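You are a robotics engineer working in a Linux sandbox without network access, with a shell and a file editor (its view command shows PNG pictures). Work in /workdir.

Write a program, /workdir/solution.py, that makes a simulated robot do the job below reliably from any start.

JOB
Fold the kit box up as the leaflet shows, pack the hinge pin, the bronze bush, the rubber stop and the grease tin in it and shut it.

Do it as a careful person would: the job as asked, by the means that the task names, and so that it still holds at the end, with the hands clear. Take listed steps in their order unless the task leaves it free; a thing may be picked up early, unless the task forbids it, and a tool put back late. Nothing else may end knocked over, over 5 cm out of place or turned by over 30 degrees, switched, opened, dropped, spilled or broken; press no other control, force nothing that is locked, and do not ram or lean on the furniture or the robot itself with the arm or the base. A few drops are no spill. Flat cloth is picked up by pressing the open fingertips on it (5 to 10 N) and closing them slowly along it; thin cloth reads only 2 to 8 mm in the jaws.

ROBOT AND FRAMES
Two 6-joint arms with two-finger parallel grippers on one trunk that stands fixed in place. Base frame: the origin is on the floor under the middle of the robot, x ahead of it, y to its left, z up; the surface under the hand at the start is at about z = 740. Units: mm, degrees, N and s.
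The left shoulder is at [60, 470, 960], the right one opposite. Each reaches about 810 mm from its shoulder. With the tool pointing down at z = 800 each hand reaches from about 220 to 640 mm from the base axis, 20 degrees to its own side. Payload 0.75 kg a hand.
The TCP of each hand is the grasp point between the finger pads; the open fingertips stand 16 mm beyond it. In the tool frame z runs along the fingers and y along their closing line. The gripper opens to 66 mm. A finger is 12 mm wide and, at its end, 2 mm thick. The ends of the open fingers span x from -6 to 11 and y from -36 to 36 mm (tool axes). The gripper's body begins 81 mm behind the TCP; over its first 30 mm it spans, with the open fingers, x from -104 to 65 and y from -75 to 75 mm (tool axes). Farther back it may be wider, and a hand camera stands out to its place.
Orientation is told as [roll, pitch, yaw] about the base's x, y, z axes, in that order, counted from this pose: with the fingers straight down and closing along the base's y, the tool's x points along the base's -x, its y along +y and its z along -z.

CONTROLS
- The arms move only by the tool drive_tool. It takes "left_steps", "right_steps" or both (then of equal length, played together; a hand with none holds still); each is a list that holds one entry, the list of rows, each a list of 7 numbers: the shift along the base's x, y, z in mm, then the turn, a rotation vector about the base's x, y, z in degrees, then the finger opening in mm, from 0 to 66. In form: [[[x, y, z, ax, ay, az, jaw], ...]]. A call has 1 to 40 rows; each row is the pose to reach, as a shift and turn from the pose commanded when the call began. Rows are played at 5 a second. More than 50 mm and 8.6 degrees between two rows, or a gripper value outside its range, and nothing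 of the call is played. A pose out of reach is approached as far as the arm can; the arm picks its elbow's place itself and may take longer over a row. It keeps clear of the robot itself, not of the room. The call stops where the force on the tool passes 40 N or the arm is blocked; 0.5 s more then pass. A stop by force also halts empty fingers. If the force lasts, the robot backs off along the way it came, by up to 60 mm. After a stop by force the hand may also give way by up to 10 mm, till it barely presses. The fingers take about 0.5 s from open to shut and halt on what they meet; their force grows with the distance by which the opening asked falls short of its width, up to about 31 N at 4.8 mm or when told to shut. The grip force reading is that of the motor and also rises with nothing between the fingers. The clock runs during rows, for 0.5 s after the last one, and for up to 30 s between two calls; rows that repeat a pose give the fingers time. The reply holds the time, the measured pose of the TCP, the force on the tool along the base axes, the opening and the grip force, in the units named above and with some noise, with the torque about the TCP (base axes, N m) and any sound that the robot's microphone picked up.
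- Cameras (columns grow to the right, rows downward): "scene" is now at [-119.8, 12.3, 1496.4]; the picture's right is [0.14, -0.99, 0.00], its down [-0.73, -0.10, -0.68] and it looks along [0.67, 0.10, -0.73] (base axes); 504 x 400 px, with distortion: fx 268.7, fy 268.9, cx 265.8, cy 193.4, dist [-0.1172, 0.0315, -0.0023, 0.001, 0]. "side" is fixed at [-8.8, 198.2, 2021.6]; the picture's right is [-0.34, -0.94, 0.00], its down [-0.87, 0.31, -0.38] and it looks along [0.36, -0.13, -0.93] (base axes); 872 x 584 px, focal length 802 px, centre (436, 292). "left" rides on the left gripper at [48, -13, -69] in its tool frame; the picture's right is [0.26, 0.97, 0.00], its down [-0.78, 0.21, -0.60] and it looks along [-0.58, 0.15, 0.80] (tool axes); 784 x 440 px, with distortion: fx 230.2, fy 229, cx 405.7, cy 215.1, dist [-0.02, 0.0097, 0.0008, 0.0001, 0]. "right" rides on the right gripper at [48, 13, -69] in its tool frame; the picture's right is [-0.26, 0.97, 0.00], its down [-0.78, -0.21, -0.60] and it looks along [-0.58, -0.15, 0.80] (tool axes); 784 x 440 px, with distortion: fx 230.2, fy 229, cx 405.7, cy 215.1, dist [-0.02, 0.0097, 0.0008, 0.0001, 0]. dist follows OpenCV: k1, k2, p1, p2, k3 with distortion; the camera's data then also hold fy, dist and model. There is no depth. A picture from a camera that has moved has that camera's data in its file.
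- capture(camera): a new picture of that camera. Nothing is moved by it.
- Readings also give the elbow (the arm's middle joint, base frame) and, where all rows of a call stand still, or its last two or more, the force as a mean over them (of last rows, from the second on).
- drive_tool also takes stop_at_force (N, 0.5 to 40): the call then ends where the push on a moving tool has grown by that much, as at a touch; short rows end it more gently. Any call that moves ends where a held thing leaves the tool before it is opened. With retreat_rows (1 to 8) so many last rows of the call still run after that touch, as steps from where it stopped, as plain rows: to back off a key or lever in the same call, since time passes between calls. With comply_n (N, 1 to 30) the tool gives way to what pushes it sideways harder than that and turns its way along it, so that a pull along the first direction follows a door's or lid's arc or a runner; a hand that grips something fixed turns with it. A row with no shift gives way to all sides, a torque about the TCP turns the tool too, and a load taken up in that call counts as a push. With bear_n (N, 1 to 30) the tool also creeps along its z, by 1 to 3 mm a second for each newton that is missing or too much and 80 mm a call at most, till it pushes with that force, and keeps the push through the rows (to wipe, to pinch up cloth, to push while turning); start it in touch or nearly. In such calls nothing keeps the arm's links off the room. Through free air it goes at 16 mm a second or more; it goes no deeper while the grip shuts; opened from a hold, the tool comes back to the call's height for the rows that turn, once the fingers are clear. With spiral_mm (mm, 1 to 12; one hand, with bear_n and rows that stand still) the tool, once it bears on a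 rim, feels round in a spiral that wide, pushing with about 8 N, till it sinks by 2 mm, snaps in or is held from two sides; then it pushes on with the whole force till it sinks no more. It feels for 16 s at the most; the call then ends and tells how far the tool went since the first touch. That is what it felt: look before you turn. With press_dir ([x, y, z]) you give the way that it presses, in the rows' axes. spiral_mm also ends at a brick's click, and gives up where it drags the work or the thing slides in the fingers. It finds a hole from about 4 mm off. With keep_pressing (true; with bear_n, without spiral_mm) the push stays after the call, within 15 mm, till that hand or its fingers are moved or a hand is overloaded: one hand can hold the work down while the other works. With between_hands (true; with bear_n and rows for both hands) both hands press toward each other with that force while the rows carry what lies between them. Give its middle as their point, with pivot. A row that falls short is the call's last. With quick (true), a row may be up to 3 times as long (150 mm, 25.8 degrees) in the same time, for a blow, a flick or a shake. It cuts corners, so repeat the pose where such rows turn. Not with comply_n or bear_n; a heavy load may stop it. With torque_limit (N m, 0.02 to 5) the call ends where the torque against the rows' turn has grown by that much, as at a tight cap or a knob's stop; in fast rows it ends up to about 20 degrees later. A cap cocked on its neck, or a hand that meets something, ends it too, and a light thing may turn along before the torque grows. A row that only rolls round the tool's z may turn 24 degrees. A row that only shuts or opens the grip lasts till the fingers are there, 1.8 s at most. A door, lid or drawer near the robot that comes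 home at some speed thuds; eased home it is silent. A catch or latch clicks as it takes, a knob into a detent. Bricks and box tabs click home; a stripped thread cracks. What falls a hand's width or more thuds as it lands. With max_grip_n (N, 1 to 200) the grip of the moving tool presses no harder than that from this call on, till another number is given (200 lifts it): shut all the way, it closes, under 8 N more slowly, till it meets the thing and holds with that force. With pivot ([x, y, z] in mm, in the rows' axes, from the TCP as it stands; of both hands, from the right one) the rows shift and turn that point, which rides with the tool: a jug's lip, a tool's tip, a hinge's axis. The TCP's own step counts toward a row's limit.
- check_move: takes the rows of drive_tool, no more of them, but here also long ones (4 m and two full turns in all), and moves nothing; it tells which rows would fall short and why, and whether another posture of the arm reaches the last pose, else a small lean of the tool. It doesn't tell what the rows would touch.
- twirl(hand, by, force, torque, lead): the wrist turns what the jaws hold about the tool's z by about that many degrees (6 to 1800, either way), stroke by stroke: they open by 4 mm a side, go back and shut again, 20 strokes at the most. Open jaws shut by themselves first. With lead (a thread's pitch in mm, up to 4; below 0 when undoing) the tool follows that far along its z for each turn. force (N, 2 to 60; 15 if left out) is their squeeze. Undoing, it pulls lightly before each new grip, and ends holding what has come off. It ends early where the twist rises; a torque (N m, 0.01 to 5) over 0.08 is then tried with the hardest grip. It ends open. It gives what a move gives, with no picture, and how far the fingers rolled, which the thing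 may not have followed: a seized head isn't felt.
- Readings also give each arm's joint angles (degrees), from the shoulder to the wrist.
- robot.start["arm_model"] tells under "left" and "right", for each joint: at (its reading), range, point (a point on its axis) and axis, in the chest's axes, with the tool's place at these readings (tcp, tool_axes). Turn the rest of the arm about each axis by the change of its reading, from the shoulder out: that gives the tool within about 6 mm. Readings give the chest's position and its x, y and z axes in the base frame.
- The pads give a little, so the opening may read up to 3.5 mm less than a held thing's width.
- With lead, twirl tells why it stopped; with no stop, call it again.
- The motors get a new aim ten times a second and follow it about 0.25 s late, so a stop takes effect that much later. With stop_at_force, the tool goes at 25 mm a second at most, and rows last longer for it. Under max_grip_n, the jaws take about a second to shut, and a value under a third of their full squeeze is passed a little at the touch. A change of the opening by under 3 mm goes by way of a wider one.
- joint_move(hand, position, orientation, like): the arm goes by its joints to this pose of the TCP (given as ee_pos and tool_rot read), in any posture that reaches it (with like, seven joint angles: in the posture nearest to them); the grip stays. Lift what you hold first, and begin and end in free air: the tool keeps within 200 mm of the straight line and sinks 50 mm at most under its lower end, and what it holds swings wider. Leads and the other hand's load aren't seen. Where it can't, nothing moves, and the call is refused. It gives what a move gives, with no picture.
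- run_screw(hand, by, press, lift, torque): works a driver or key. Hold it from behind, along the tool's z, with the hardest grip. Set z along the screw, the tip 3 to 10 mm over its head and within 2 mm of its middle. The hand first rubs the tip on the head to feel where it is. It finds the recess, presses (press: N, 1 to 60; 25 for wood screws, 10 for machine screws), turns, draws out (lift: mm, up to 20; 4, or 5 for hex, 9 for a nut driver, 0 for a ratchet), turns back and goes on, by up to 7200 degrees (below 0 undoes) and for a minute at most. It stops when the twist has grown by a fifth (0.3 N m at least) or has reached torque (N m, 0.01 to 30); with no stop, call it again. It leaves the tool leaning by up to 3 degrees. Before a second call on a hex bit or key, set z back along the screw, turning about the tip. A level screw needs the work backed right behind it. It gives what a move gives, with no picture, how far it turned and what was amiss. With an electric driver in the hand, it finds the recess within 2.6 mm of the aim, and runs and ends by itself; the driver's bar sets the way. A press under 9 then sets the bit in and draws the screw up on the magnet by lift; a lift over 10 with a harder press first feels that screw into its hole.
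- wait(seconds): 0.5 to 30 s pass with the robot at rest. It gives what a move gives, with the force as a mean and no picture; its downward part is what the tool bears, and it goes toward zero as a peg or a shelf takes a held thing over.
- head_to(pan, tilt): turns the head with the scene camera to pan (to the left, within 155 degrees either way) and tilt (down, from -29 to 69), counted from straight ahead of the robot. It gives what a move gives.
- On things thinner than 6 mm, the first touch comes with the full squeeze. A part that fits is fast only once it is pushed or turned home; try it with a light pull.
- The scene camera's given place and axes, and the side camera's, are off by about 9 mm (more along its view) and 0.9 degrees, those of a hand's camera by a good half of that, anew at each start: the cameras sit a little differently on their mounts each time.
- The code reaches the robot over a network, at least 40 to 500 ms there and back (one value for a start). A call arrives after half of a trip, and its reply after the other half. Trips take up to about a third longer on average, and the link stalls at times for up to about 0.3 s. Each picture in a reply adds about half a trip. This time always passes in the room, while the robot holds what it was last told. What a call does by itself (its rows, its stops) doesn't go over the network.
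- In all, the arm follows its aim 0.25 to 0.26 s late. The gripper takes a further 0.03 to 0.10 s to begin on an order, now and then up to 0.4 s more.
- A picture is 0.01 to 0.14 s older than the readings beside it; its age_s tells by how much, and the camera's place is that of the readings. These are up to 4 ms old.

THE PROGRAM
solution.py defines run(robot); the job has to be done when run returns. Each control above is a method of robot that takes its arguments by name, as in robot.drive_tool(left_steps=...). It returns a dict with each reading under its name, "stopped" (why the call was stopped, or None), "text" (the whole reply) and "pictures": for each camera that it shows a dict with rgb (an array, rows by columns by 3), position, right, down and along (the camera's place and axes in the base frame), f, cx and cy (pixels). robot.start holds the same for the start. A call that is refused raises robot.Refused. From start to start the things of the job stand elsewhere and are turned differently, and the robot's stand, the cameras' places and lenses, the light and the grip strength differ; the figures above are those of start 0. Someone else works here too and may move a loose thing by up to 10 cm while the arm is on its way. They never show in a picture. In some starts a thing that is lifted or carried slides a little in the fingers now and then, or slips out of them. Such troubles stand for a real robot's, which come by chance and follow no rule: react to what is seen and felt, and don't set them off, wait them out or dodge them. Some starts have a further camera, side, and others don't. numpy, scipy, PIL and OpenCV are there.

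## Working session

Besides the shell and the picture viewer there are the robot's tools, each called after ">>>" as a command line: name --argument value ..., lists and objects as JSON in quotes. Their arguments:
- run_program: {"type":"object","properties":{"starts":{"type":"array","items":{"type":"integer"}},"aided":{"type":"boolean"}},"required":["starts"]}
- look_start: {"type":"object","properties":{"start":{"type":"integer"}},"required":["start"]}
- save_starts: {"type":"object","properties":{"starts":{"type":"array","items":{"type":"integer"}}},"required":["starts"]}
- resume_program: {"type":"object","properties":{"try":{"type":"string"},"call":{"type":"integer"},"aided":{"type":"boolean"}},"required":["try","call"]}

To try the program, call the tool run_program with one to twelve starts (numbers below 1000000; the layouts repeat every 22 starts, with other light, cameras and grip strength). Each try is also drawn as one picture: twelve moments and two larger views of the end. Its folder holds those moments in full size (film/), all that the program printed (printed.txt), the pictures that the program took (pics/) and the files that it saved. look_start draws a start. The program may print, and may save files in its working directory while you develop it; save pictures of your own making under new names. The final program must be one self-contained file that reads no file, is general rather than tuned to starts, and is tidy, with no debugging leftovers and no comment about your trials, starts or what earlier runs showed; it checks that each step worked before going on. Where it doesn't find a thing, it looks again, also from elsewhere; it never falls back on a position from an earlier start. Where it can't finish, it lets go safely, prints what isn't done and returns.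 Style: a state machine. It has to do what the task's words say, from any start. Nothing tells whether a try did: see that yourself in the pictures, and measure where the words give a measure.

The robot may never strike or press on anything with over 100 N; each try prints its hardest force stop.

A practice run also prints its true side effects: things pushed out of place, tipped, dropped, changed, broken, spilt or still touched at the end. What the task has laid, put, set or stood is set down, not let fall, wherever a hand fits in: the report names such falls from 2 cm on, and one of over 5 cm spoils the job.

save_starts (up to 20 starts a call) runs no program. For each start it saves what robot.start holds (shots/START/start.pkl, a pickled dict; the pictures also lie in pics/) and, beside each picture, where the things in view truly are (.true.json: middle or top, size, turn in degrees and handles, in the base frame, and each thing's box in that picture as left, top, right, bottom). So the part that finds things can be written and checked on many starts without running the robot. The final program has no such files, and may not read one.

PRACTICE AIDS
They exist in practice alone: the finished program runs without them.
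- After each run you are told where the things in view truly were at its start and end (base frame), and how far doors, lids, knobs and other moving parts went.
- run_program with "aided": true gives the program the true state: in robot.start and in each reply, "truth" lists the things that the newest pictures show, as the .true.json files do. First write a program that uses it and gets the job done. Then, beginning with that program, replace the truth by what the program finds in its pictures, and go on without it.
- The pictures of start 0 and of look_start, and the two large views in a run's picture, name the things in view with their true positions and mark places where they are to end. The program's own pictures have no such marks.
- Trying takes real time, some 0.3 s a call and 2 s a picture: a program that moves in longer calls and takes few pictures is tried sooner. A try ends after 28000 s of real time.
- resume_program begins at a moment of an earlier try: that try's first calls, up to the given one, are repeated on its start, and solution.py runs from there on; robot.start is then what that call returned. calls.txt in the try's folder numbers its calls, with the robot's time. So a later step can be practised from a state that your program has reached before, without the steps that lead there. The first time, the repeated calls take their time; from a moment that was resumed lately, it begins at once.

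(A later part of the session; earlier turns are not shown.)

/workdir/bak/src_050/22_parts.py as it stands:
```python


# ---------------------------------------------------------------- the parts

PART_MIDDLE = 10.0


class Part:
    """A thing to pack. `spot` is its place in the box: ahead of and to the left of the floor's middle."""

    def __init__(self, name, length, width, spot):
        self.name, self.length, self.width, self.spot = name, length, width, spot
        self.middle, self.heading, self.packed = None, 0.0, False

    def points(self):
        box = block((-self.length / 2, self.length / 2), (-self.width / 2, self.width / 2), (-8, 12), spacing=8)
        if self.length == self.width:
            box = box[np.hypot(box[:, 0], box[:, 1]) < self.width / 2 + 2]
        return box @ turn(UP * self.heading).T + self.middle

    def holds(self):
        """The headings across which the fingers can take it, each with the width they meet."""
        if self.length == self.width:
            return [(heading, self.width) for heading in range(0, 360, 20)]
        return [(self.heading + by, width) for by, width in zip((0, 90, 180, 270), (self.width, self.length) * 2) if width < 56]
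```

```bash
cd /workdir && cat src/00_head.py src/10_arm.py src/20_card.py
```

```text
"""Folds the kit box as its leaflet shows, packs the four parts and shuts the lid."""
import re
from collections import Counter, namedtuple
from functools import partial
from itertools import product

import cv2
import numpy as np
from scipy.ndimage import map_coordinates
from scipy.spatial import cKDTree
from scipy.spatial.distance import cdist
from scipy.spatial.transform import Rotation

TABLE = 740.0
UP = np.array([0.0, 0.0, 1.0])
LEVEL = np.array([1.0, 1.0, 0.0])
RAD = np.pi / 180


class Trouble(Exception):
    """A step of the job could not be done."""


def vec(*values):
    return np.array(values, float)


def unit(v):
    return np.asarray(v, float) / np.linalg.norm(v, axis=-1, keepdims=True)


def sin(degrees):
    return np.sin(degrees * RAD)


def cos(degrees):
    return np.cos(degrees * RAD)


def turn(rotvec):
    """Rotation matrix of a rotation vector in degrees."""
    return cv2.Rodrigues(np.asarray(rotvec, float) * RAD)[0]


def rotvec(matrix):
    return Rotation.from_matrix(matrix).as_rotvec(degrees=True)


def wrap(degrees, period=360):
    return (degrees + period / 2) % period - period / 2


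def sample(image, pixels):
    return map_coordinates(image, [pixels[..., 1], pixels[..., 0]], order=1, mode="nearest")


def block(xs, ys, zs, spacing=18):
    axes = [np.linspace(low, high, int((high - low) / spacing) + 2) for low, high in (xs, ys, zs)]
    return np.stack(np.meshgrid(*axes), -1).reshape(-1, 3)


# ---------------------------------------------------------------- arms

TIP = vec(4.1, 0, 16)
UPPER_ARM, FOREARM, HAND_LENGTH = np.hypot(59.55, 300), 300.0, 199.7
LINKS = np.array([[0, 0, 0], [59.55, 0, 300], [200, 0, 0], [100, 0, 0], [105, 0, 0], [94.7, 0, 0]])
FLANGE = np.array([[0, 0, 1], [0, 1, 0], [-1, 0, 0.0]])
DOWNWARD = np.diag([-1.0, 1, -1])
JOINT_RANGE = np.array([[-175, -104, 2, -175, -105, -175], [175, 70, 178, 175, 126, 175.0]])
FRICTION = vec(0.2, 0.62, 0.42, 0.11, 0.1, 0.3)
SAG = vec(0, 0.135, 0.16, 0.4, 0.3, 0)
STIFFNESS = vec(45, 260, 230, 55, 40, 15) * 1000 * RAD


class Pose:
    """Place of the point midway between the fingertips, the tool's axes, the jaw opening and the force to exert."""

    def __init__(self, tip, axes, jaw, push=(0, 0, 0)):
        self.tip, self.axes, self.jaw, self.push = np.asarray(tip, float), axes, float(jaw), np.asarray(push, float)

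    @property
    def tcp(self):
        return self.tip - self.axes @ TIP

    def shifted(self, by):
        return Pose(self.tip + by, self.axes, self.jaw, self.push)

    def with_jaw(self, jaw):
        return Pose(self.tip, self.axes, jaw, self.push)

    def pushing(self, push=(0, 0, 0)):
        return Pose(self.tip, self.axes, self.jaw, push)

    def toward(self, other, part):
        swing = rotvec(other.axes @ self.axes.T)
        return Pose(self.tip + part * (other.tip - self.tip), turn(swing * part) @ self.axes,
                    self.jaw + part * (other.jaw - self.jaw), self.push + part * (other.push - self.push))


def tool_axes(along, camera_side):
    """Tool axes with the fingers pointing `along` and the hand camera toward `camera_side`."""
    z = unit(along)
    y = unit(np.cross(z, camera_side))
    return np.stack([np.cross(y, z), y, z], 1)


class Arm:
    """Kinematics of one arm, and what is known of the errors of its readings."""

    def __init__(self, name, reply):
        self.name, self.side = name, 1 if name == "left" else -1
        self.shoulder = vec(60, 470 * self.side, 960)
        self.errors = np.zeros(18)
        self.mount_error = np.zeros(6)
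        self.sliding = np.zeros(6)
        self.lag = np.zeros(6)
        self.read(reply)
        self.aim = self.joints.copy()
        self.command = self.goal = pose = self.pose
        picture = reply["pictures"][name]
        self.mount = (pose.axes.T @ (picture["position"] - pose.tcp),
                      pose.axes.T @ np.stack([picture[k] for k in ("right", "down", "along")], 1))

    def read(self, reply):
        axes = Rotation.from_euler("xyz", reply[self.name + "_tool_rot"], degrees=True).as_matrix() * vec(-1, 1, -1)
        self.joints = self.solve(Pose(reply[self.name + "_ee_pos"] + axes @ TIP, axes, 0))
        self.opening = reply[self.name + "_opening"]
        self.force = np.array(reply.get(self.name + "_mean force", reply[self.name + "_ft_force"]))

    def chain(self, q):
        """Points on and directions of the joint axes, then the TCP and the tool's axes."""
        s = self.side
        local = np.array([[0, 0, -s], [0, 1, 0], [0, 1, 0], [-s, 0, 0], [0, 1, 0], [-s, 0, 0.0]])
        frame, at, points, axes = np.eye(3), self.shoulder, [], []
        for axis, angle, link in zip(local, q - vec(0, 0, 90, 0, 0, 0), LINKS):
            points.append(at)
            axes.append(frame @ axis)
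            frame = frame @ turn(axis * angle)
            at = at + frame @ link
        return np.array(points), np.array(axes), at, frame @ FLANGE

    def pose_at(self, q, jaw):
        tcp, axes = self.chain(q)[2:]
        return Pose(tcp + axes @ TIP, axes, jaw)

    def solve(self, pose):
        """Joint angles for a pose; one beyond reach gives the stretched arm."""
        wrist = pose.tcp - HAND_LENGTH * pose.axes[:, 2] - self.shoulder
        span = np.linalg.norm(wrist)
        heading = np.arctan2(wrist[1], wrist[0]) / RAD
        at_shoulder = np.arccos(min(1, (UPPER_ARM ** 2 + span ** 2 - FOREARM ** 2) / (2 * UPPER_ARM * span)))
        at_elbow = np.arccos(max(-1, (UPPER_ARM ** 2 + FOREARM ** 2 - span ** 2) / (2 * UPPER_ARM * FOREARM)))
        crook = np.arctan2(300, 59.55)
        lift = (crook - np.arcsin(wrist[2] / span) - at_shoulder) / RAD
        bend = 270 - (crook + at_elbow) / RAD
        m = (turn(UP * heading) @ turn([0, lift + bend - 90, 0])).T @ pose.axes @ FLANGE.T
        return vec(-self.side * heading, lift, bend, -self.side * np.arctan2(m[1, 0], -m[2, 0]) / RAD,
                   np.arccos(np.clip(m[0, 0], -1, 1)) / RAD, -self.side * np.arctan2(m[0, 1], m[0, 2]) / RAD)

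    def room(self, pose):
        """Degrees to spare at the tightest joint, counting a stretched elbow and a straight wrist."""
        q = self.solve(pose)
        return min((q - JOINT_RANGE[0]).min(), (JOINT_RANGE[1] - q).min(), (q[2] - 18) / 2, q[4] - 8)

    def eased(self, pose):
        """The pose, leaned toward the shoulder as far as is needed to reach it."""
        lean = turn(2 * unit(np.cross(UP, self.shoulder - pose.tip)))
        for _ in range(20):
            if self.solve(pose)[2] > 26:
                break
            pose = Pose(pose.tip, lean @ pose.axes, pose.jaw, pose.push)
        return pose

    def weight(self, q):
        """Torques of the arm's own weight about its joints."""
        points, axes, tcp, tool = self.chain(q)
        hand = points[4] + 0.45 * (tcp - points[4]) - 15 * tool[:, 0]
        torque = np.zeros(6)
        for joints, mass, centre in ((2, 0.8, points[1:3].mean(0)), (4, 0.75, points[[2, 4]].mean(0)), (6, 1.0, hand)):
            moment = np.cross(centre - points[:joints], -0.00981 * mass * UP)
            torque[:joints] += (axes[:joints] * moment).sum(1)
        return torque

    def error_basis(self, q):
        """Joint errors per unit of offset, of play and of bending under the arm's own weight."""
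        torque = self.weight(q)
        return np.hstack([np.eye(6), np.diag(np.tanh(torque / 0.08)), np.diag(torque)])

    def true_joints(self, q):
        return q + self.error_basis(q) @ self.errors

    @property
    def pose(self):
        """Where the hand truly is."""
        return self.pose_at(self.true_joints(self.joints), self.opening)

    def levers(self, pose):
        """Joint torques per unit of force at the fingertips."""
        points, axes = self.chain(self.solve(pose))[:2]
        return np.cross(axes, pose.tip - points)

    def command_for(self, pose):
        """The pose to ask for next, so that the hand truly comes to `pose`."""
        q = self.solve(pose)
        q = q - self.error_basis(q - self.errors[:6]) @ self.errors + self.levers(pose) @ pose.push / STIFFNESS
        self.sliding = np.clip(self.sliding + (q + self.lag - self.aim) / 0.2, -1, 1)
        self.aim, self.goal = q + self.lag, pose
        return self.pose_at(self.aim + FRICTION * self.sliding - SAG * self.weight(q), pose.jaw)

    def halted(self):
        """After a stop the hand is told to stay where it is."""
        self.aim, self.sliding = self.joints + self.lag, np.zeros(6)
        self.command = self.pose_at(self.joints - SAG * self.weight(self.joints), self.goal.jaw)
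        self.goal = self.pose.with_jaw(self.goal.jaw)

    def miss(self):
        """The way from where the fingertips are to where they were sent."""
        return self.goal.tip - self.pose.tip

    def force_for(self, way):
        """The force that bends the arm by that way."""
        levers = self.levers(self.goal)
        return np.linalg.solve(levers.T @ (levers * RAD / STIFFNESS[:, None]), way)

    def learn_lag(self, gain):
        """In free air: takes note of how far the joints fell short."""
        self.lag = np.clip(self.lag + gain * np.clip(self.aim - self.lag - self.joints, -1, 1), -1, 1)


class Body:
    """Moves the two arms along lists of true poses."""

    def __init__(self, robot):
        self.robot = robot
        self.left, self.right = Arm("left", robot.start), Arm("right", robot.start)
        self.arms = (self.left, self.right)
        self.heard, self.load = "", None

    def take(self, reply):
        for arm in self.arms:
            arm.read(reply)
        self.heard += reply["text"]
        SPY.calls.append({a.name: dict(n=SPY.n, t=reply["t"], q=a.joints, aim=a.aim, cmd=a.solve(a.command), s=a.sliding, F=a.force, T=reply[a.name + '_ft_torque'], P=(a.command.tip, a.command.axes), lag=a.lag.copy(), jaw=a.opening) for a in self.arms})  # DEV

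    def play(self, tracks, **options):
        """Plays one pose a row for each arm in `tracks`."""
        rows, origin = {arm: [] for arm in tracks}, []
        for i in range(max(map(len, tracks.values()))):
            last = {arm: rows[arm][-1] if rows[arm] else arm.command for arm in tracks}
            ahead = {arm: arm.command_for(track[min(i, len(track) - 1)]) for arm, track in tracks.items()}
            parts = max(steps_between(last[arm], ahead[arm], 45, 8.4) for arm in tracks)
            origin += [i] * parts
            for arm in tracks:
                rows[arm] += [last[arm].toward(ahead[arm], k / parts) for k in range(1, parts + 1)]
        for first in range(0, len(origin), 40):
            steps = {}
            for arm in tracks:
                chunk, base = rows[arm][first:first + 40], arm.command
                steps[arm.name + "_steps"] = [[np.r_[p.tcp - base.tcp, rotvec(p.axes @ base.axes.T),
                                                     np.clip(p.jaw, 0, 66)].round(3).tolist() for p in chunk]]
                arm.command = chunk[-1]
            reply = self.robot.drive_tool(**steps, **options)
            self.take(reply)
            if reply["stopped"] or "out of reach" in reply["text"]:
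                for arm in tracks:
                    arm.halted()
                row = re.search(r"stopped in row (\d+).*left the tool", reply["text"])
                if not row or self.load:
                    raise Trouble(reply["stopped"] or "a pose was out of reach")
                done = origin[first + int(row[1]) - 1]
                return self.play({arm: track[done:] or track[-1:] for arm, track in tracks.items()}, **options)

    def move(self, arm, poses, step=20, rest=1, **options):
        """Goes through the poses in straight lines, `step` mm a row."""
        self.play({arm: straight(arm.goal, poses, step) + [poses[-1]] * rest}, **options)

    def go(self, arm, pose):
        """Goes through free air by the joints, after which the commanded pose is known exactly."""
        command = arm.command_for(pose)
        angles = Rotation.from_matrix(command.axes @ DOWNWARD).as_euler("xyz", degrees=True)
        self.take(self.robot.joint_move(hand=arm.name, position=command.tcp.tolist(), orientation=angles.tolist()))
        arm.command = command

    def wait(self, seconds):
        self.take(self.robot.wait(seconds=seconds))

    def settle(self, arm, within=2.0):
        """In free air: makes up for what the hand fell short of its goal."""
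        for _ in range(4):
            if np.linalg.norm(arm.miss()) < within:
                break
            short = 0.7 * arm.miss()
            arm.command = arm.command.shifted(-short)
            arm.aim = arm.aim - arm.solve(arm.goal) + arm.solve(arm.goal.shifted(-short))
            self.play({arm: [arm.goal]})

    def follow(self, arm, poses, step=6, most=10, only=1):
        """Goes through the poses against what resists, pushing harder as the hand falls behind."""
        extra = np.zeros(3)
        for pose in poses:
            self.move(arm, [pose.pushing(pose.push + extra)], step, rest=0)
            SPY.trace(arm)  # DEV
            extra = extra + 0.7 * arm.force_for(arm.miss() * only) * only
            extra *= most / max(most, np.linalg.norm(extra))


def steps_between(a, b, step, swing=7.5):
    return max(1, int(np.ceil(np.linalg.norm(b.tip - a.tip) / step)),
               int(np.ceil(np.linalg.norm(rotvec(b.axes @ a.axes.T)) / swing)))


def straight(start, poses, step):
    track = []
    for a, b in zip([start] + poses, poses):
        count = steps_between(a, b, step)
        track += [a.toward(b, k / count) for k in range(1, count + 1)]
    return track


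# ---------------------------------------------------------------- the card

HALF = 1.5


def mirrored(half):
    return half + [(-u, v) for u, v in half[::-1]]


def panel_table():
    """Name: (parent, a point of the crease, way from the crease into the panel, outline).

    Flat-card coordinates: u away from the robot, v toward the lid, from the floor's middle."""
    table = {
        "floor": (None, (0, 0), (0, 1), mirrored([(91.5, -76.5), (91.5, 76.5)])),
        "front": ("floor", (0, -76.5), (0, -1), mirrored([(93, -125.5), (93, -76.5)])),
        "rim": ("front", (0, -125.5), (0, -1), mirrored([(89, -132.5), (89, -125.5)])),
        "inner": ("rim", (0, -132.5), (0, -1), mirrored([(86.5, -178), (89, -132.5)])),
        "back": ("floor", (0, 76.5), (0, 1), mirrored([(91.5, 76.5), (91.5, 125.5)])),
        "lid": ("back", (0, 125.5), (0, 1), mirrored([(88, 125.5), (88, 268.5)])),
        "flap": ("lid", (0, 268.5), (0, 1), mirrored([(83, 268.5), (71, 308.5)])),
    }
    for name, s in (("near", -1), ("far", 1)):
        for part, parent, crease, way, outline in (
                ("side", "floor", (91.5, 0), (1, 0), [(91.5, -73), (141, -73), (141, 73), (91.5, 73)]),
                ("front ear", name + " side", (117, -73), (0, -1),
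                 [(95, -133), (129.5, -133), (139.5, -114), (139.5, -73), (95, -73)]),
                ("back ear", name + " side", (117, 73), (0, 1),
                 [(95, 73), (139.5, 73), (139.5, 110), (129.5, 129), (95, 129)]),
                ("wing", "lid", (87, 197), (1, 0),
                 [(87, 131.3), (100, 135.3), (110, 144.5), (119, 158.5), (128.3, 176), (128.3, 246.3), (87, 261.3)])):
            table[f"{name} {part}"] = (parent, (s * crease[0], crease[1]), (s * way[0], way[1]),
                                       [(s * u, v) for u, v in outline][::s])
    return table


class Panel:
    """One stiff piece of the card, with points along its cut edges."""

    def __init__(self, name, parent, crease, way, outline):
        self.name, self.parent = name, parent
        self.crease, self.way = vec(*crease, 0), vec(*way, 0)
        self.axis = np.cross(self.way, UP)
        self.corners = np.array([(u, v, 0.0) for u, v in outline])
        self.sides = np.roll(self.corners, -1, 0) - self.corners
        self.normals = np.cross(unit(self.sides), UP)
        self.depth, self.width = np.ptp(self.corners @ self.way), np.ptp(self.corners @ self.axis)
        grid = block(*zip(self.corners.min(0), self.corners.max(0)), spacing=12)[::2]
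        self.grid = np.vstack([self.corners, grid[self.covers(grid, 0.1)]])

    def covers(self, points, margin=0.0):
        return (points @ self.normals.T - (self.corners * self.normals).sum(1)).max(-1) < margin

    def border(self, spacing):
        points, normals = [], []
        for corner, side, normal in zip(self.corners, self.sides, self.normals):
            length = np.linalg.norm(side)
            for along in np.arange(3, length - 2, spacing):
                points.append(corner + side * along / length)
                normals.append(normal)
        points, normals = np.array(points), np.array(normals)
        if self.name == "inner":
            points[(normals[:, 1] < -0.9) & (np.abs(np.abs(points[:, 0]) - 50.5) < 17), 1] -= 3
        return points, normals


PANELS = {name: Panel(name, *row) for name, row in panel_table().items()}
CREASES = [name for name in PANELS if name != "floor"]


def card_edges(spacing=4):
    """Points on all panel borders: their panel, place, outward normal and whether they lie on a crease."""
    owner, points, normals, creased = [], [], [], []
    for index, panel in enumerate(PANELS.values()):
        at, out = panel.border(spacing)
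        shared = np.zeros(len(at), bool)
        for child in PANELS.values():
            if child.parent == panel.name:
                shared |= child.covers(at + 0.5 * out)
        at, out = at[~shared], out[~shared]
        owner += [index] * len(at)
        points.append(at)
        normals.append(out)
        creased.append((out @ panel.way < -0.99) & (panel.parent is not None))
    return np.array(owner), np.vstack(points), np.vstack(normals), np.concatenate(creased)


EDGE_OWNER, EDGE_POINTS, EDGE_NORMALS, EDGE_CREASED = card_edges()


class Card:
    """Where the card lies and how far each crease is folded; `hand` is -1 with the lid to the right."""

    def __init__(self, x, y, yaw, hand):
        self.state = np.r_[x, y, yaw, np.zeros(len(CREASES))]
        self.hand = hand

    def __getitem__(self, crease):
        return self.state[3 + CREASES.index(crease)]

    def __setitem__(self, crease, angle):
        self.state[3 + CREASES.index(crease)] = angle

    def folded(self, angles=()):
        """A copy with some creases at other angles."""
        other = Card(0, 0, 0, self.hand)
        other.state = self.state.copy()
        for crease, angle in dict(angles).items():
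            other[crease] = angle
        return other

    def moved(self, place):
        other = self.folded()
        other.state[:3] = place
        return other

    @property
    def axes(self):
        return turn(UP * self.state[2]) * vec(1, self.hand, 1)

    def at(self, u, v, height):
        """Base-frame place of a point given from the floor's middle and above the table."""
        return vec(*self.state[:2], TABLE) + self.axes @ vec(u, v, height)

    def local(self, point):
        return (point - self.at(0, 0, 0)) @ self.axes

    def frames(self):
        """For each panel the (matrix, shift) that takes its flat coordinates to the base frame."""
        frames = {"floor": (self.axes, self.at(0, 0, HALF))}
        for name, angle in zip(CREASES, self.state[3:]):
            panel = PANELS[name]
            matrix, shift = frames[panel.parent]
            fold = turn(panel.axis * angle)
            frames[name] = (matrix @ fold, shift + matrix @ (panel.crease - fold @ panel.crease))
        return frames

    def point(self, name, u, v, lift=0.0):
        matrix, shift = self.frames()[name]
        return matrix @ vec(u, v, lift) + shift

    def edges(self):
        """Edge points, their outward normals and their panels' face normals in the base frame."""
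        matrices, shifts = (np.array(x)[EDGE_OWNER] for x in zip(*self.frames().values()))
        return (np.einsum("nij,nj->ni", matrices, EDGE_POINTS) + shifts,
                np.einsum("nij,nj->ni", matrices, EDGE_NORMALS), matrices[:, :, 2])

    def surface(self):
        return np.vstack([PANELS[name].grid @ matrix.T + shift for name, (matrix, shift) in self.frames().items()])

    def hits(self, eye, points, margin=0.0):
        """Per panel and point: how far beyond the point the sight line meets that panel (inf if not)."""
        rays = points - eye
        distance = np.linalg.norm(rays, axis=1)
        beyond = []
        for name, (matrix, shift) in self.frames().items():
            origin, way = (eye - shift) @ matrix, rays @ matrix
            reach = -origin[2] / (way[:, 2] + 1e-9)
            met = PANELS[name].covers(origin + reach[:, None] * way, margin) & (reach > 0)
            beyond.append(np.where(met, (reach - 1) * distance, np.inf))
        return np.array(beyond)

    def motions(self, points, owner):
        """How the points move per unit of each state variable."""
        moves = np.zeros((len(self.state), len(points), 3))
        moves[0, :, 0] = moves[1, :, 1] = 1
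        moves[2] = np.cross(UP, points - self.at(0, 0, 0)) * RAD
        frames = self.frames()
        for index, name in enumerate(PANELS):
            mine = owner == index
            while name != "floor":
                panel, (matrix, shift) = PANELS[name], frames[name]
                moves[3 + CREASES.index(name), mine] = self.hand * RAD * np.cross(
                    matrix @ panel.axis, points[mine] - matrix @ panel.crease - shift)
                name = panel.parent
        return moves
```

```bash
cd /workdir && cat src/22_parts.py src/25_room.py src/30_sight.py src/35_moves.py
```

```text
# ---------------------------------------------------------------- the parts

PART_MIDDLE = 10.0


def ring(radius, height):
    return np.array([(radius * cos(angle), radius * sin(angle), height) for angle in range(0, 360, 20)])


class Part:
    """A thing to pack.

    `tone` is a measure of colour that is higher on the `patch` of the part than around it.
    `spot` is its place in the box: ahead of and to the left of the floor's middle."""

    def __init__(self, name, length, width, patch, tone, spot):
        self.name, self.length, self.width, self.patch, self.tone, self.spot = name, length, width, patch, tone, spot
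        self.middle, self.heading = None, 0.0

    def points(self):
        box = block((-self.length / 2, self.length / 2), (-self.width / 2, self.width / 2), (-8, 12), spacing=8)
        if self.length == self.width:
            box = box[np.hypot(box[:, 0], box[:, 1]) < self.width / 2 + 2]
        return box @ turn(UP * self.heading).T + self.middle

    def holds(self):
        """The headings across which the fingers can take it, each with the width they meet."""
        if self.length == self.width:
            return [(heading, self.width) for heading in range(0, 360, 20)]
        return [(self.heading + by, width) for by, width in zip((0, 90, 180, 270), (self.width, self.length) * 2) if width < 56]


def warmth(red, blue):
    return 3 * np.maximum(red - 1.4 * blue, 0)


def kit_parts():
    """The tones take red and blue as multiples of the table's."""
    return [Part("hinge pin", 84, 18, block((-38, 38), (-4.5, 4.5), (4, 4)),
                 lambda red, blue: 1.5 * np.log(np.maximum(blue - warmth(red, blue), 0.85)), (-24, -29)),
            Part("bronze bush", 34, 34, np.vstack([ring(17, -8), ring(12.5, 10)]),
                 lambda red, blue: 1.5 * np.clip((red - blue) / (red + blue + 0.15), 0.1, 1), (50, -30)),
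            Part("rubber stop", 52, 34, block((-25, 25), (-16, 16), (-10, 10)),
                 lambda red, blue: -1.3 * np.log(np.clip(red + warmth(red, blue), 0.3, 1)), (-30, 23)),
            Part("grease tin", 46, 46, ring(20.5, 10),
                 lambda red, blue: np.log(np.maximum(blue - warmth(red, blue), 0.95)), (40, 23))]


# ---------------------------------------------------------------- clearances

PLINTH_FRONT, PLINTH_TOP = 180, 881
FINGER_SECTIONS = ((16, (-1, 9.3), (0, 1.5)), (-22, (-14, 17), (3, 16)), (-45, (-21, 22), (5, 27)), (-78, (-33, 28), (5, 31)))


def finger_points():
    depth, widths, thickness = (np.array(column)[::-1] for column in zip(*FINGER_SECTIONS))
    return np.array([(x, np.interp(z, depth, y), z) for z in np.arange(16, -79, -4.0) for y in thickness.T
                     for x in np.linspace(*(np.interp(z, depth, w) for w in widths.T), 3)])


FINGER = finger_points()
HAND_BODY = np.vstack([block((-38, 22), (-75, 75), (-110, -81)), block((-104, -45), (-22, 22), (-138, -100)),
                       block((-22, 22), (-30, 30), (-218, -110)), block((38, 64), (-24, 24), (-90, -64))])


def hand_points(pose):
    """Points on the fingers and on the gripper's body, in the base frame."""
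    finger = FINGER + vec(0, pose.jaw / 2, 0)
    return [points @ pose.axes.T + pose.tcp for points in (np.vstack([finger, finger * vec(1, -1, 1)]), HAND_BODY)]


def arm_pieces(arm):
    """Point clouds of the two fingers, the gripper's body, the forearm and the upper arm."""
    fingers, palm = hand_points(arm.pose)
    joints, girth = arm.chain(arm.joints)[0], block(*[(-30, 30)] * 3, spacing=99)
    return [*np.split(fingers, 2), palm] + [np.vstack([girth + joints[a], girth + joints[b]]) for a, b in ((2, 4), (1, 2))]


def gap_to_plinth(pose):
    points = np.vstack(hand_points(pose))
    return np.maximum(points[:, 0] - PLINTH_FRONT, points[:, 2] - PLINTH_TOP).min()


def gaps_to_card(points, card):
    """The least distance of the points from each panel's surface."""
    gaps = {}
    for name, (matrix, shift) in card.frames().items():
        panel, local = PANELS[name], (points - shift) @ matrix
        outside = (local @ panel.normals.T - (panel.corners * panel.normals).sum(1)).max(1)
        gaps[name] = np.hypot(np.maximum(outside, 0), local[:, 2]).min() - HALF
    return gaps


def swung(arm, end, obstacles, load=0):
    """A track on which the wrist turns the way its joints allow, lifted over the obstacles.

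    `load` is the radius of what the fingers hold."""
    start = arm.goal
    first, last = arm.solve(start), arm.solve(end)
    count = max(steps_between(start, end, 30, 6.5), int(np.ceil(np.abs(last - first).max() / 9)))
    track, lifts = [], []
    for part in np.arange(count + 1) / count:
        pose = arm.pose_at(first + part * (last - first), end.jaw)
        off = start.tip + part * (end.tip - start.tip) - pose.tip
        pose = pose.shifted(vec(min(0, off[0]), 0, max(0, off[2])))
        points = np.vstack([*hand_points(pose), pose.tip + block((-load, load), (-load, load), (0, 0))])
        over = cdist(points[:, :2], obstacles[:, :2]) < 22
        margin = np.where(points[:, 2:] > pose.tip[2] + 30, 22, 14)
        track.append(pose)
        lifts.append(np.max((obstacles[:, 2] + margin - points[:, 2:]) * over, initial=0))
    lifted = [arm.eased(pose.shifted(UP * max(lifts[max(0, i - 1):i + 2]))) for i, pose in enumerate(track)]
    return straight(start, lifted + [end], 40)


# ---------------------------------------------------------------- seeing

FINGER_OUTLINE = (((14.6, 11.45, -10), (9.3, 0.4, 16)), ((9.3, 0, 16), (-1, 0, 16)), ((-1, 0, 16), (-13.05, 3.1, -20)))


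class View:
    """A picture with its camera, whose place can be corrected."""

    def __init__(self, picture):
        self.picture = picture
        self.eye = np.array(picture["position"], float)
        axes = np.stack([picture[k] for k in ("right", "down", "along")], 1)
        self.axes = Rotation.from_matrix(axes).as_matrix()
        self.doubt, self.nudged = vec(1, 1, 1, 0.2, 0.2, 0.2), np.zeros(6)
        self.rgb = cv2.GaussianBlur(np.asarray(picture["rgb"], np.float32), (0, 0), 0.7)
        self.light = self.rgb.mean(2)
        self.tan = self.rgb[..., 0] - self.rgb[..., 2]
        self.hue = self.tan / (self.light + 10)
        self.robot = np.zeros(self.light.shape, np.float32)

    def nudge(self, by):
        self.eye, self.axes, self.nudged = self.eye + by[:3], turn(by[3:]) @ self.axes, self.nudged + by

    def mask(self, arms):
        """Marks what the arms hide."""
        for arm in arms:
            for piece in arm_pieces(arm):
                pixels = self.project(piece[(piece - self.eye) @ self.axes[:, 2] > 5])
                if len(pixels) and np.linalg.norm(piece - self.eye, axis=1).min() > 16:
                    cv2.fillConvexPoly(self.robot, cv2.convexHull(pixels.round().astype(np.int32)), 1)
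        self.robot = cv2.dilate(self.robot, np.ones((7, 7)))

    def project(self, points):
        c = self.picture
        local = (points - self.eye) @ self.axes
        depth = np.maximum(local[..., 2], 0.35 * np.hypot(local[..., 0], local[..., 1]) + 1e-6)
        x, y = local[..., 0] / depth, local[..., 1] / depth
        k1, k2, p1, p2, k3 = c.get("dist", np.zeros(5))
        r = x * x + y * y
        bulge = 1 + r * (k1 + r * (k2 + r * k3))
        x, y = x * bulge + 2 * p1 * x * y + p2 * (r + 2 * x * x), y * bulge + p1 * (r + 2 * y * y) + 2 * p2 * x * y
        return np.stack([c["cx"] + c["f"] * x, c["cy"] + c.get("fy", c["f"]) * y], -1)

    def shows(self, pixels):
        return ((pixels > 2) & (pixels < vec(*self.light.shape[::-1]) - 3)).all(-1) & (sample(self.robot, pixels) == 0)

    def across(self, points, along, outward):
        """Pixels of edge points and the unit normals of the edges in the picture."""
        pixels = self.project(points)
        tangent = self.project(points + 0.1 * along) - pixels
        normals = unit(tangent[:, ::-1] * vec(1, -1) + 1e-12)
        sense = ((self.project(points + 0.1 * outward) - pixels) * normals).sum(1)
        return pixels, normals * np.where(sense < 0, -1, 1)[:, None]

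    def slopes(self, points, normals):
        """Pixels across each edge per mm that its point moves, and per unit that the camera is nudged."""
        pixels = self.project(points)
        per_mm = np.stack([((self.project(points + 0.1 * e) - pixels) * normals).sum(1) * 10 for e in np.eye(3)], 1)
        return per_mm, -np.hstack([per_mm, np.cross(points - self.eye, per_mm) * RAD])

    def from_above(self, xs, ys, height):
        """The picture laid on a level plane, rows along x; also which cells it shows."""
        grid = np.stack(np.broadcast_arrays(xs[:, None], ys[None, :], height), -1)
        pixels = self.project(grid).astype(np.float32)
        return cv2.remap(self.rgb, pixels[..., 0], pixels[..., 1], cv2.INTER_LINEAR), self.shows(pixels)


def peaks(response, offsets, weight=1.0):
    """Sub-pixel offset and height of the best peak in each row."""
    inner = response[:, 1:-1]
    tops = (inner >= response[:, :-2]) & (inner >= response[:, 2:])
    score = (response * weight)[:, 1:-1] * tops
    best, rows = score.argmax(1) + 1, np.arange(len(response))
    a, b, c = response[rows, best - 1], response[rows, best], response[rows, best + 1]
    shift = np.clip(0.5 * (a - c) / (a - 2 * b + c - 1e-9), -1, 1)
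    return offsets[best] + shift * (offsets[1] - offsets[0]), score.max(1)


def fit_flat(view, card, doubt, reaches):
    """Moves the camera until the flat card's outline fits. Gives the fit's information matrix or None."""
    points, outward, _ = card.edges()
    beside = np.isfinite(card.hits(view.eye, points + 6 * outward)).any(0)
    points, outward = points[~beside], outward[~beside]
    points[:, 2] += np.where(((view.eye - points) * outward).sum(1) > 0, -HALF, HALF)
    along = np.cross(UP, outward)
    pixels, normals = view.across(points, along, outward)
    shown = view.shows(pixels)
    if shown.sum() < 40:
        return None
    lit = cv2.erode(view.light, np.ones((5, 5))) > 0.22 * np.percentile(view.light, 85)
    hue, axes = np.where(lit, cv2.blur(view.hue, (3, 3)), np.nan), view.axes

    def contrast(tilt):
        view.axes = turn(tilt) @ axes
        moved = view.project(points[shown])
        return np.nansum(np.clip(sample(hue, moved - 6 * normals[shown]) - sample(hue, moved + 6 * normals[shown]), -0.5, 0.5))

    tilt = max((axes @ vec(a, b, 0) for a, b in product(range(-6, 7), repeat=2)), key=contrast)
    view.axes = axes
    view.nudge(np.r_[0, 0, 0, tilt])
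    for reach in reaches:
        pixels, normals = view.across(points, along, outward)
        offsets = np.arange(-reach - 3, reach + 3.1, 0.5)
        line = pixels[:, None] + normals[:, None] * offsets[:, None]
        tan, light, tint = (sample(image, line) for image in (view.tan, view.light, view.hue))
        plain = (tint[:, :-12] - tint[:, 12:] > 0.25) & (light[:, 12:] > 0.25 * light[:, :-12])
        found, strength = peaks(tan[:, 5:-7] - tan[:, 7:-5], offsets[6:-6], plain)
        good = view.shows(pixels) & (strength > 4)
        if good.sum() < 40:
            return None
        slope, step, scale = view.slopes(points[good], normals[good])[1], np.zeros(6), reach
        for _ in range(6):
            weight = 1 / (1 + ((found[good] - slope @ step) / scale) ** 2)
            information = slope.T @ (slope * weight[:, None])
            step = np.linalg.solve(information + np.diag(doubt ** -2), slope.T @ (weight * found[good]) - view.nudged / doubt ** 2)
            scale = max(0.6, reach / 8, scale / 2)
        view.nudge(step)
    close = np.abs(found[good] - slope @ step) < 0.8
    return information if close.sum() > max(40, 0.7 * good.sum()) else None


def fit_mount(arm, pictures):
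    """Shift and turn of the hand camera on its mount, from the open fingers in its pictures; with information."""
    view = View(dict(pictures[0], rgb=np.mean([p["rgb"] for p in pictures], 0)))
    view.eye, view.axes = arm.mount
    points, along = [], []
    for s in (1, -1):
        for ends in FINGER_OUTLINE:
            a, b = (np.array(ends) + vec(0, 33, 0)) * vec(1, s, 1)
            points += [a + (b - a) * part for part in np.linspace(0.15, 0.85, 9)]
            along += [unit(b - a) * s] * 9
    points, along = np.array(points), np.array(along)
    outward = np.cross(unit(points - view.eye), along)
    normals = view.across(points, along, outward)[1]
    shifts = np.stack(np.meshgrid(*[np.arange(-18, 18.1, 1.2)] * 3), -1).reshape(-1, 1, 3)
    pixels, shade = view.project(points - shifts), np.log(np.clip(view.light, 10, 80))
    total = np.r_[shifts[(sample(shade, pixels + 4 * normals) - sample(shade, pixels - 4 * normals)).sum(1).argmax(), 0], 0, 0, 0]
    view.nudge(total)
    prior = vec(4, 4, 5, 0.3, 0.3, 0.3) ** -2
    for reach in (8, 5, 3, 3):
        pixels, normals = view.across(points, along, outward)
        offsets = np.arange(-reach - 1, reach + 1.1, 0.5)
        light = sample(view.light, pixels[:, None] + normals[:, None] * offsets[:, None])
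        found = peaks(light[:, 4:] - light[:, :-4], offsets[2:-2])[0]
        slope, step = view.slopes(points, normals)[1], np.zeros(6)
        for scale in (reach, 2, 1):
            weight = 1 / (1 + ((found - slope @ step) / scale) ** 2)
            information = slope.T @ (slope * weight[:, None]) + np.diag(prior)
            step = np.linalg.solve(information, slope.T @ (weight * found) - prior * total)
        view.nudge(step)
        total += step
    return total, information


def hand_view(arm, picture):
    """The view of a hand camera, placed as well as the arm's errors are known."""
    view = View(picture)
    axes = view.axes @ Rotation.from_matrix(arm.mount[1]).as_matrix().T
    view.joints = arm.solve(Pose(view.eye + axes @ (TIP - arm.mount[0]), axes, 0))
    tcp, true_axes = arm.chain(arm.true_joints(view.joints))[2:]
    view.eye = tcp + true_axes @ (arm.mount[0] + arm.mount_error[:3])
    view.axes = true_axes @ turn(arm.mount_error[3:]) @ axes.T @ view.axes
    return view


ERROR_DOUBT = vec(1, 1, 1, 2, 2, 2, 0.01, 0.2, 0.2, 0.25, 0.25, 0.25, 0.01, 0.1, 0.15, 0.5, 0.5, 0.5)


def calibrate(arms, pictures, card):
    """Finds both arms' errors and the card's place from hand pictures of the flat card.

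    Gives the number of pictures that fitted for each arm."""
    size = 24 * len(arms) + 3
    fixed, pull, rows, counts = np.zeros((size, size)), np.zeros(size), [], []
    fixed[-3:, -3:] = np.diag(vec(20, 20, 3) ** -2)
    for index, arm in enumerate(arms):
        joints, mount = slice(24 * index, 24 * index + 18), slice(24 * index + 18, 24 * index + 24)
        fixed[joints, joints] = np.diag(ERROR_DOUBT ** -2)
        pull[joints] = -arm.errors / ERROR_DOUBT ** 2
        arm.mount_error, fixed[mount, mount] = fit_mount(arm, pictures[arm])
        counts.append(0)
        for picture in pictures[arm]:
            view = hand_view(arm, picture)
            eye, axes = view.eye, view.axes
            information = fit_flat(view, card, vec(15, 15, 15, 3, 3, 3), (20, 10, 5, 3, 3))
            if information is None:
                continue
            points, spins, _, tool = arm.chain(arm.true_joints(view.joints))
            slope = np.zeros((6, size))
            slope[:, joints] = np.vstack([np.cross(spins, eye - points).T * RAD, spins.T]) @ arm.error_basis(view.joints)
            slope[:, mount] = np.kron(np.eye(2), tool)
            slope[0, -3] = slope[1, -2] = -1
            slope[:, -1] = -np.r_[np.cross(UP, eye - card.at(0, 0, 0)) * RAD, UP]
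            spread = np.linalg.inv(information + 1e-4 * np.eye(6)) + np.diag(vec(0.7, 0.7, 0.5, 0.15, 0.15, 0.15) ** 2)
            rows.append((slope, np.r_[view.eye - eye, rotvec(view.axes @ axes.T)], np.linalg.inv(spread)))
            counts[-1] += 1
    trust = np.ones(len(rows))
    for _ in range(5):
        found = np.linalg.solve(fixed + sum(t * a.T @ w @ a for t, (a, _, w) in zip(trust, rows)),
                                pull + sum(t * a.T @ w @ b for t, (a, b, w) in zip(trust, rows)))
        trust = [1 / (1 + (a @ found - b) @ w @ (a @ found - b) / 20) for a, b, w in rows]
    for a, b, w in rows: note("cal", (a @ found - b).round(1), round((a @ found - b) @ w @ (a @ found - b), 1))  # DEV
    for index, arm in enumerate(arms):
        arm.errors = arm.errors + found[24 * index:24 * index + 18]
        arm.mount_error = arm.mount_error + found[24 * index + 18:24 * index + 24]
    card.state[:3] += found[-3:]
    return counts


# ---------------------------------------------------------------- folding moves

CREASE_TORQUE = 1.0
U, V = vec(1, 0, 0), vec(0, 1, 0)


def ray(degrees):
    return vec(cos(degrees), sin(degrees))


class Stance:
    """Poses of a hand whose fingers close across a crease, told by distance from the crease and height.

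    `camera` is the hand camera's side in card coordinates; the fingers point `lean` degrees away from it."""

    def __init__(self, card, panel, along, camera, lean):
        self.card, self.panel, self.camera, self.lean = card, PANELS[panel], camera, lean
        self.origin, self.outward = self.panel.crease + along * np.abs(self.panel.axis), self.panel.way

    def pose(self, out, height, roll=0, jaw=66, finger=0, along=0, push=(0, 0)):
        """`finger` is 1 to place the outer fingertip, -1 the inner one. A roll above 0 lowers the outer finger."""
        outward, camera = self.card.axes @ self.outward, self.card.axes @ self.camera
        down = -UP * cos(roll) - outward * sin(roll)
        tip = self.card.at(*self.origin) + out * outward + (max(height, 1) + 5 * abs(sin(self.lean))) * UP + along * camera
        return Pose(tip - finger * jaw / 2 * (outward * cos(roll) - UP * sin(roll)),
                    tool_axes(down * cos(self.lean) - camera * sin(self.lean), camera), jaw, push[0] * outward + push[1] * UP)

    def place(self, pose, finger=0):
        """Distance from the crease, height and way along the crease of a fingertip."""
        outward, closing = self.card.axes @ self.outward, pose.axes[:, 1]
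        tip = pose.tip + finger * np.sign(closing @ outward) * closing * pose.jaw / 2 - self.card.at(*self.origin)
        return vec(tip @ outward, tip[2] - 5 * abs(sin(self.lean)), tip @ self.card.axes @ self.camera)


def pressing(card, u, v, heading, tilt, spin):
    """Shut fingers on the card, the hand leaning toward `heading` (0: away from the robot, 90: toward the lid)."""
    frame = turn(UP * heading) @ turn([0, tilt, 0]) @ turn(UP * spin)
    return Pose(card.at(u, v, 4 + 5 * sin(tilt) * abs(cos(spin))), tool_axes(card.axes @ -frame[:, 2], card.axes @ frame[:, 0]), 0)


def grasping(middle, heading, lean, roll, jaw):
    """Fingers on both sides of a part's middle, closing across `heading`, their ends just over what it lies on."""
    frame = turn(UP * heading) @ turn([roll, 0, 0]) @ turn([0, lean, 0])
    height = 4 + 5 * abs(sin(lean)) + jaw / 2 * abs(sin(roll)) - PART_MIDDLE
    return Pose(middle + frame[:, 2] * height / frame[2, 2], tool_axes(-frame[:, 2], frame[:, 0]), jaw)


def fold_path(stance, angles, roll):
    """The outer finger carries the panel's free edge round its crease."""
    panel, poses = stance.panel, []
    for angle in angles:
        bite = np.interp(angle, (25, 80, 110), (12, 15, 11))
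        tip = vec(0, HALF) + panel.depth * ray(angle) + HALF * ray(angle - 90) - bite * ray(max(angle, 85 - roll))
        force = CREASE_TORQUE * panel.width * min(1, (angle - 20) / 90) / (panel.depth - bite)
        poses.append(stance.pose(*tip, roll, 66, 1, push=force * ray(angle + 90)))
    return poses


def ear_path(stance, first, last):
    """The outer fingertip sweeps an ear round its crease, low down, so that the side wall hardly gives way."""
    poses = [stance.pose(np.interp(first, (-45, -15), (58, 44)), 16, 3, 66, 1, np.interp(first, (-45, -15), (29, 36)))]
    for angle in (min(first, -15), -15, 5, 25, 45, 70, 95, 120, 140, last, last):
        out, along = vec(1, 0) + 44 * ray(90 + angle) + (2 + 5 * sin(angle)) * ray(angle)
        pose = stance.pose(out, 16, np.interp(angle, (30, 120), (3, -14)), np.interp(angle, (0, 45, 95, 140), (62, 36, 26, 0)), 1, along)
        poses.append(pose.pushing(-1.2 * stance.card.axes @ (stance.outward * cos(angle) + stance.camera * sin(angle))))
    return poses


def lid_point(back, lid, lever=143):
    return vec(0, HALF) + 49 * ray(back) + lever * ray(back + lid)


def flap_grip(stance, back, lid, flap, pull=0, jaw=0):
    """The fingers clamped on the flap's edge, pulling the lid taut."""
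    slope = back + lid + flap
    return stance.pose(*(lid_point(back, lid) + 25 * ray(slope)), 90 - slope, jaw, push=pull * ray(back + lid + 15))


def hoist_path(stance):
    """The fingers take the flap, swing the lid up till the back wall stands, and then fold the flap in."""
    return [stance.pose(out, height, 36, jaw, 1) for out, height, jaw in ((240, 3, 50), (221, 3, 50), (210, 14, 25))] + [
        flap_grip(stance, *row) for row in (
            (0, 0, 54, 0), (12, 8, 40, 4), (30, 8, 30, 4), (48, 8, 20, 4), (64, 8, 8, 4), (78, 8, -4, 4), (90, 8, -15, 4),
            (75, 4, 10, 2), (60, 2, 30, 1), (45, 0, 60, 0), (42, 0, 85, 0), (40, 0, 108, 0))]


def lid_push(stance, back, lid, lever=52, push=(0, 0)):
    """The inner fingertip on the lid's back; the outer one is on the back wall once that stands."""
    tip = lid_point(back, lid, lever) + 2 * ray(back + lid - 90)
    span = tip - (2, 36) if back >= 90 else 66 * ray(110)
    return stance.pose(*tip, np.arctan2(span[1], -span[0]) / RAD, min(66, np.linalg.norm(span)), -1, push=push)


def flap_push(stance, lid, flap, push=(0, 0)):
    """The shut fingers, coming from the front wall's side, on the back of the flap."""
    out, height = lid_point(90, lid) + 25 * ray(90 + lid + flap) + 2.5 * ray(lid + flap)
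    return stance.pose(-153 - out, height, 55, 0, push=push)


def roll_pose(stance, front, rim, inner, lever, roll, wall=None, push=(0, 0)):
    """The inner finger on the inner wall, `lever` from its crease; the outer one behind a front wall at `wall` degrees."""
    slope = front + rim + inner
    edge = vec(0, HALF) + 49 * ray(front) + 7 * ray(front + rim) + 45.5 * ray(slope) + HALF * ray(slope - 90)
    tip = edge - (45.5 - lever) * ray(max(slope, 113 - roll))
    jaw = 0 if wall is None else (HALF - (tip - (0, HALF)) @ ray(wall - 90)) / (ray(-roll) @ ray(wall - 90))
    return stance.pose(*tip, roll, jaw, -1, push=push)


def raise_path(stance):
    """The shut fingers get under the inner wall's edge and carry the front wall up."""
    return [stance.pose(112, 2.5, 35, 0), stance.pose(99, 3, 35, 0)] + [
        roll_pose(stance, front, 15, inner, 32, 35, None, (-1.2, lift)) for front, inner, lift in (
            (0, 13, 2), (3, 37, 2), (18, 49, 1), (42, 49, 0), (62, 45, 0), (77, 40, -1), (88, 36, -1))]


def brake_path(stance):
    """The fingers clamp the inner wall and the rim flat and turn them, so that only the rim's crease can fold."""
    return [stance.pose(*(vec(0, HALF) + 46 * ray(front)), roll, 0, push=(0, -down)) for front, roll, down in (
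        (48, 35, 0), (45, 20, 5), (38, 10, 8), (30, 0, 8), (22, -10, 8), (15, -20, 8), (12, -28, 8))]


def roll_path(stance):
    """The outer finger stands the front wall up; the inner one rolls the inner wall over and drags it down."""
    return [stance.pose(*(vec(0, HALF) + 36 * ray(front) + 2 * ray(front - 90)), 35, 66, 1, push=(-inward, 0))
            for front, inward in ((15, 0), (40, 1), (65, 2), (88, 3))] + [
        stance.pose(2, height, roll, jaw, 1, push=(-2, -down)) for height, roll, jaw, down in (
            (36, 35, 38, 2), (33, 25, 36, 5), (29, 15, 33, 6), (21, 7, 32, 4), (15, 0, 27, 2))]


def lock_path(stance):
    """The fingers squeeze the double wall, rock it outward to lift its tabs over the floor and inward to seat them."""
    return [stance.pose(2, height, roll, max(jaw, 9), 1, push=(-1, -down)).with_jaw(jaw) for height, roll, jaw, down in (
        (11, 0, 26, 2), (10, 4, 18, 2), (10, 8, 0, 2), (10, 12, 0, 2), (10, 0, 0, 3), (10, -6, 0, 6), (10, -12, 0, 6))]
```

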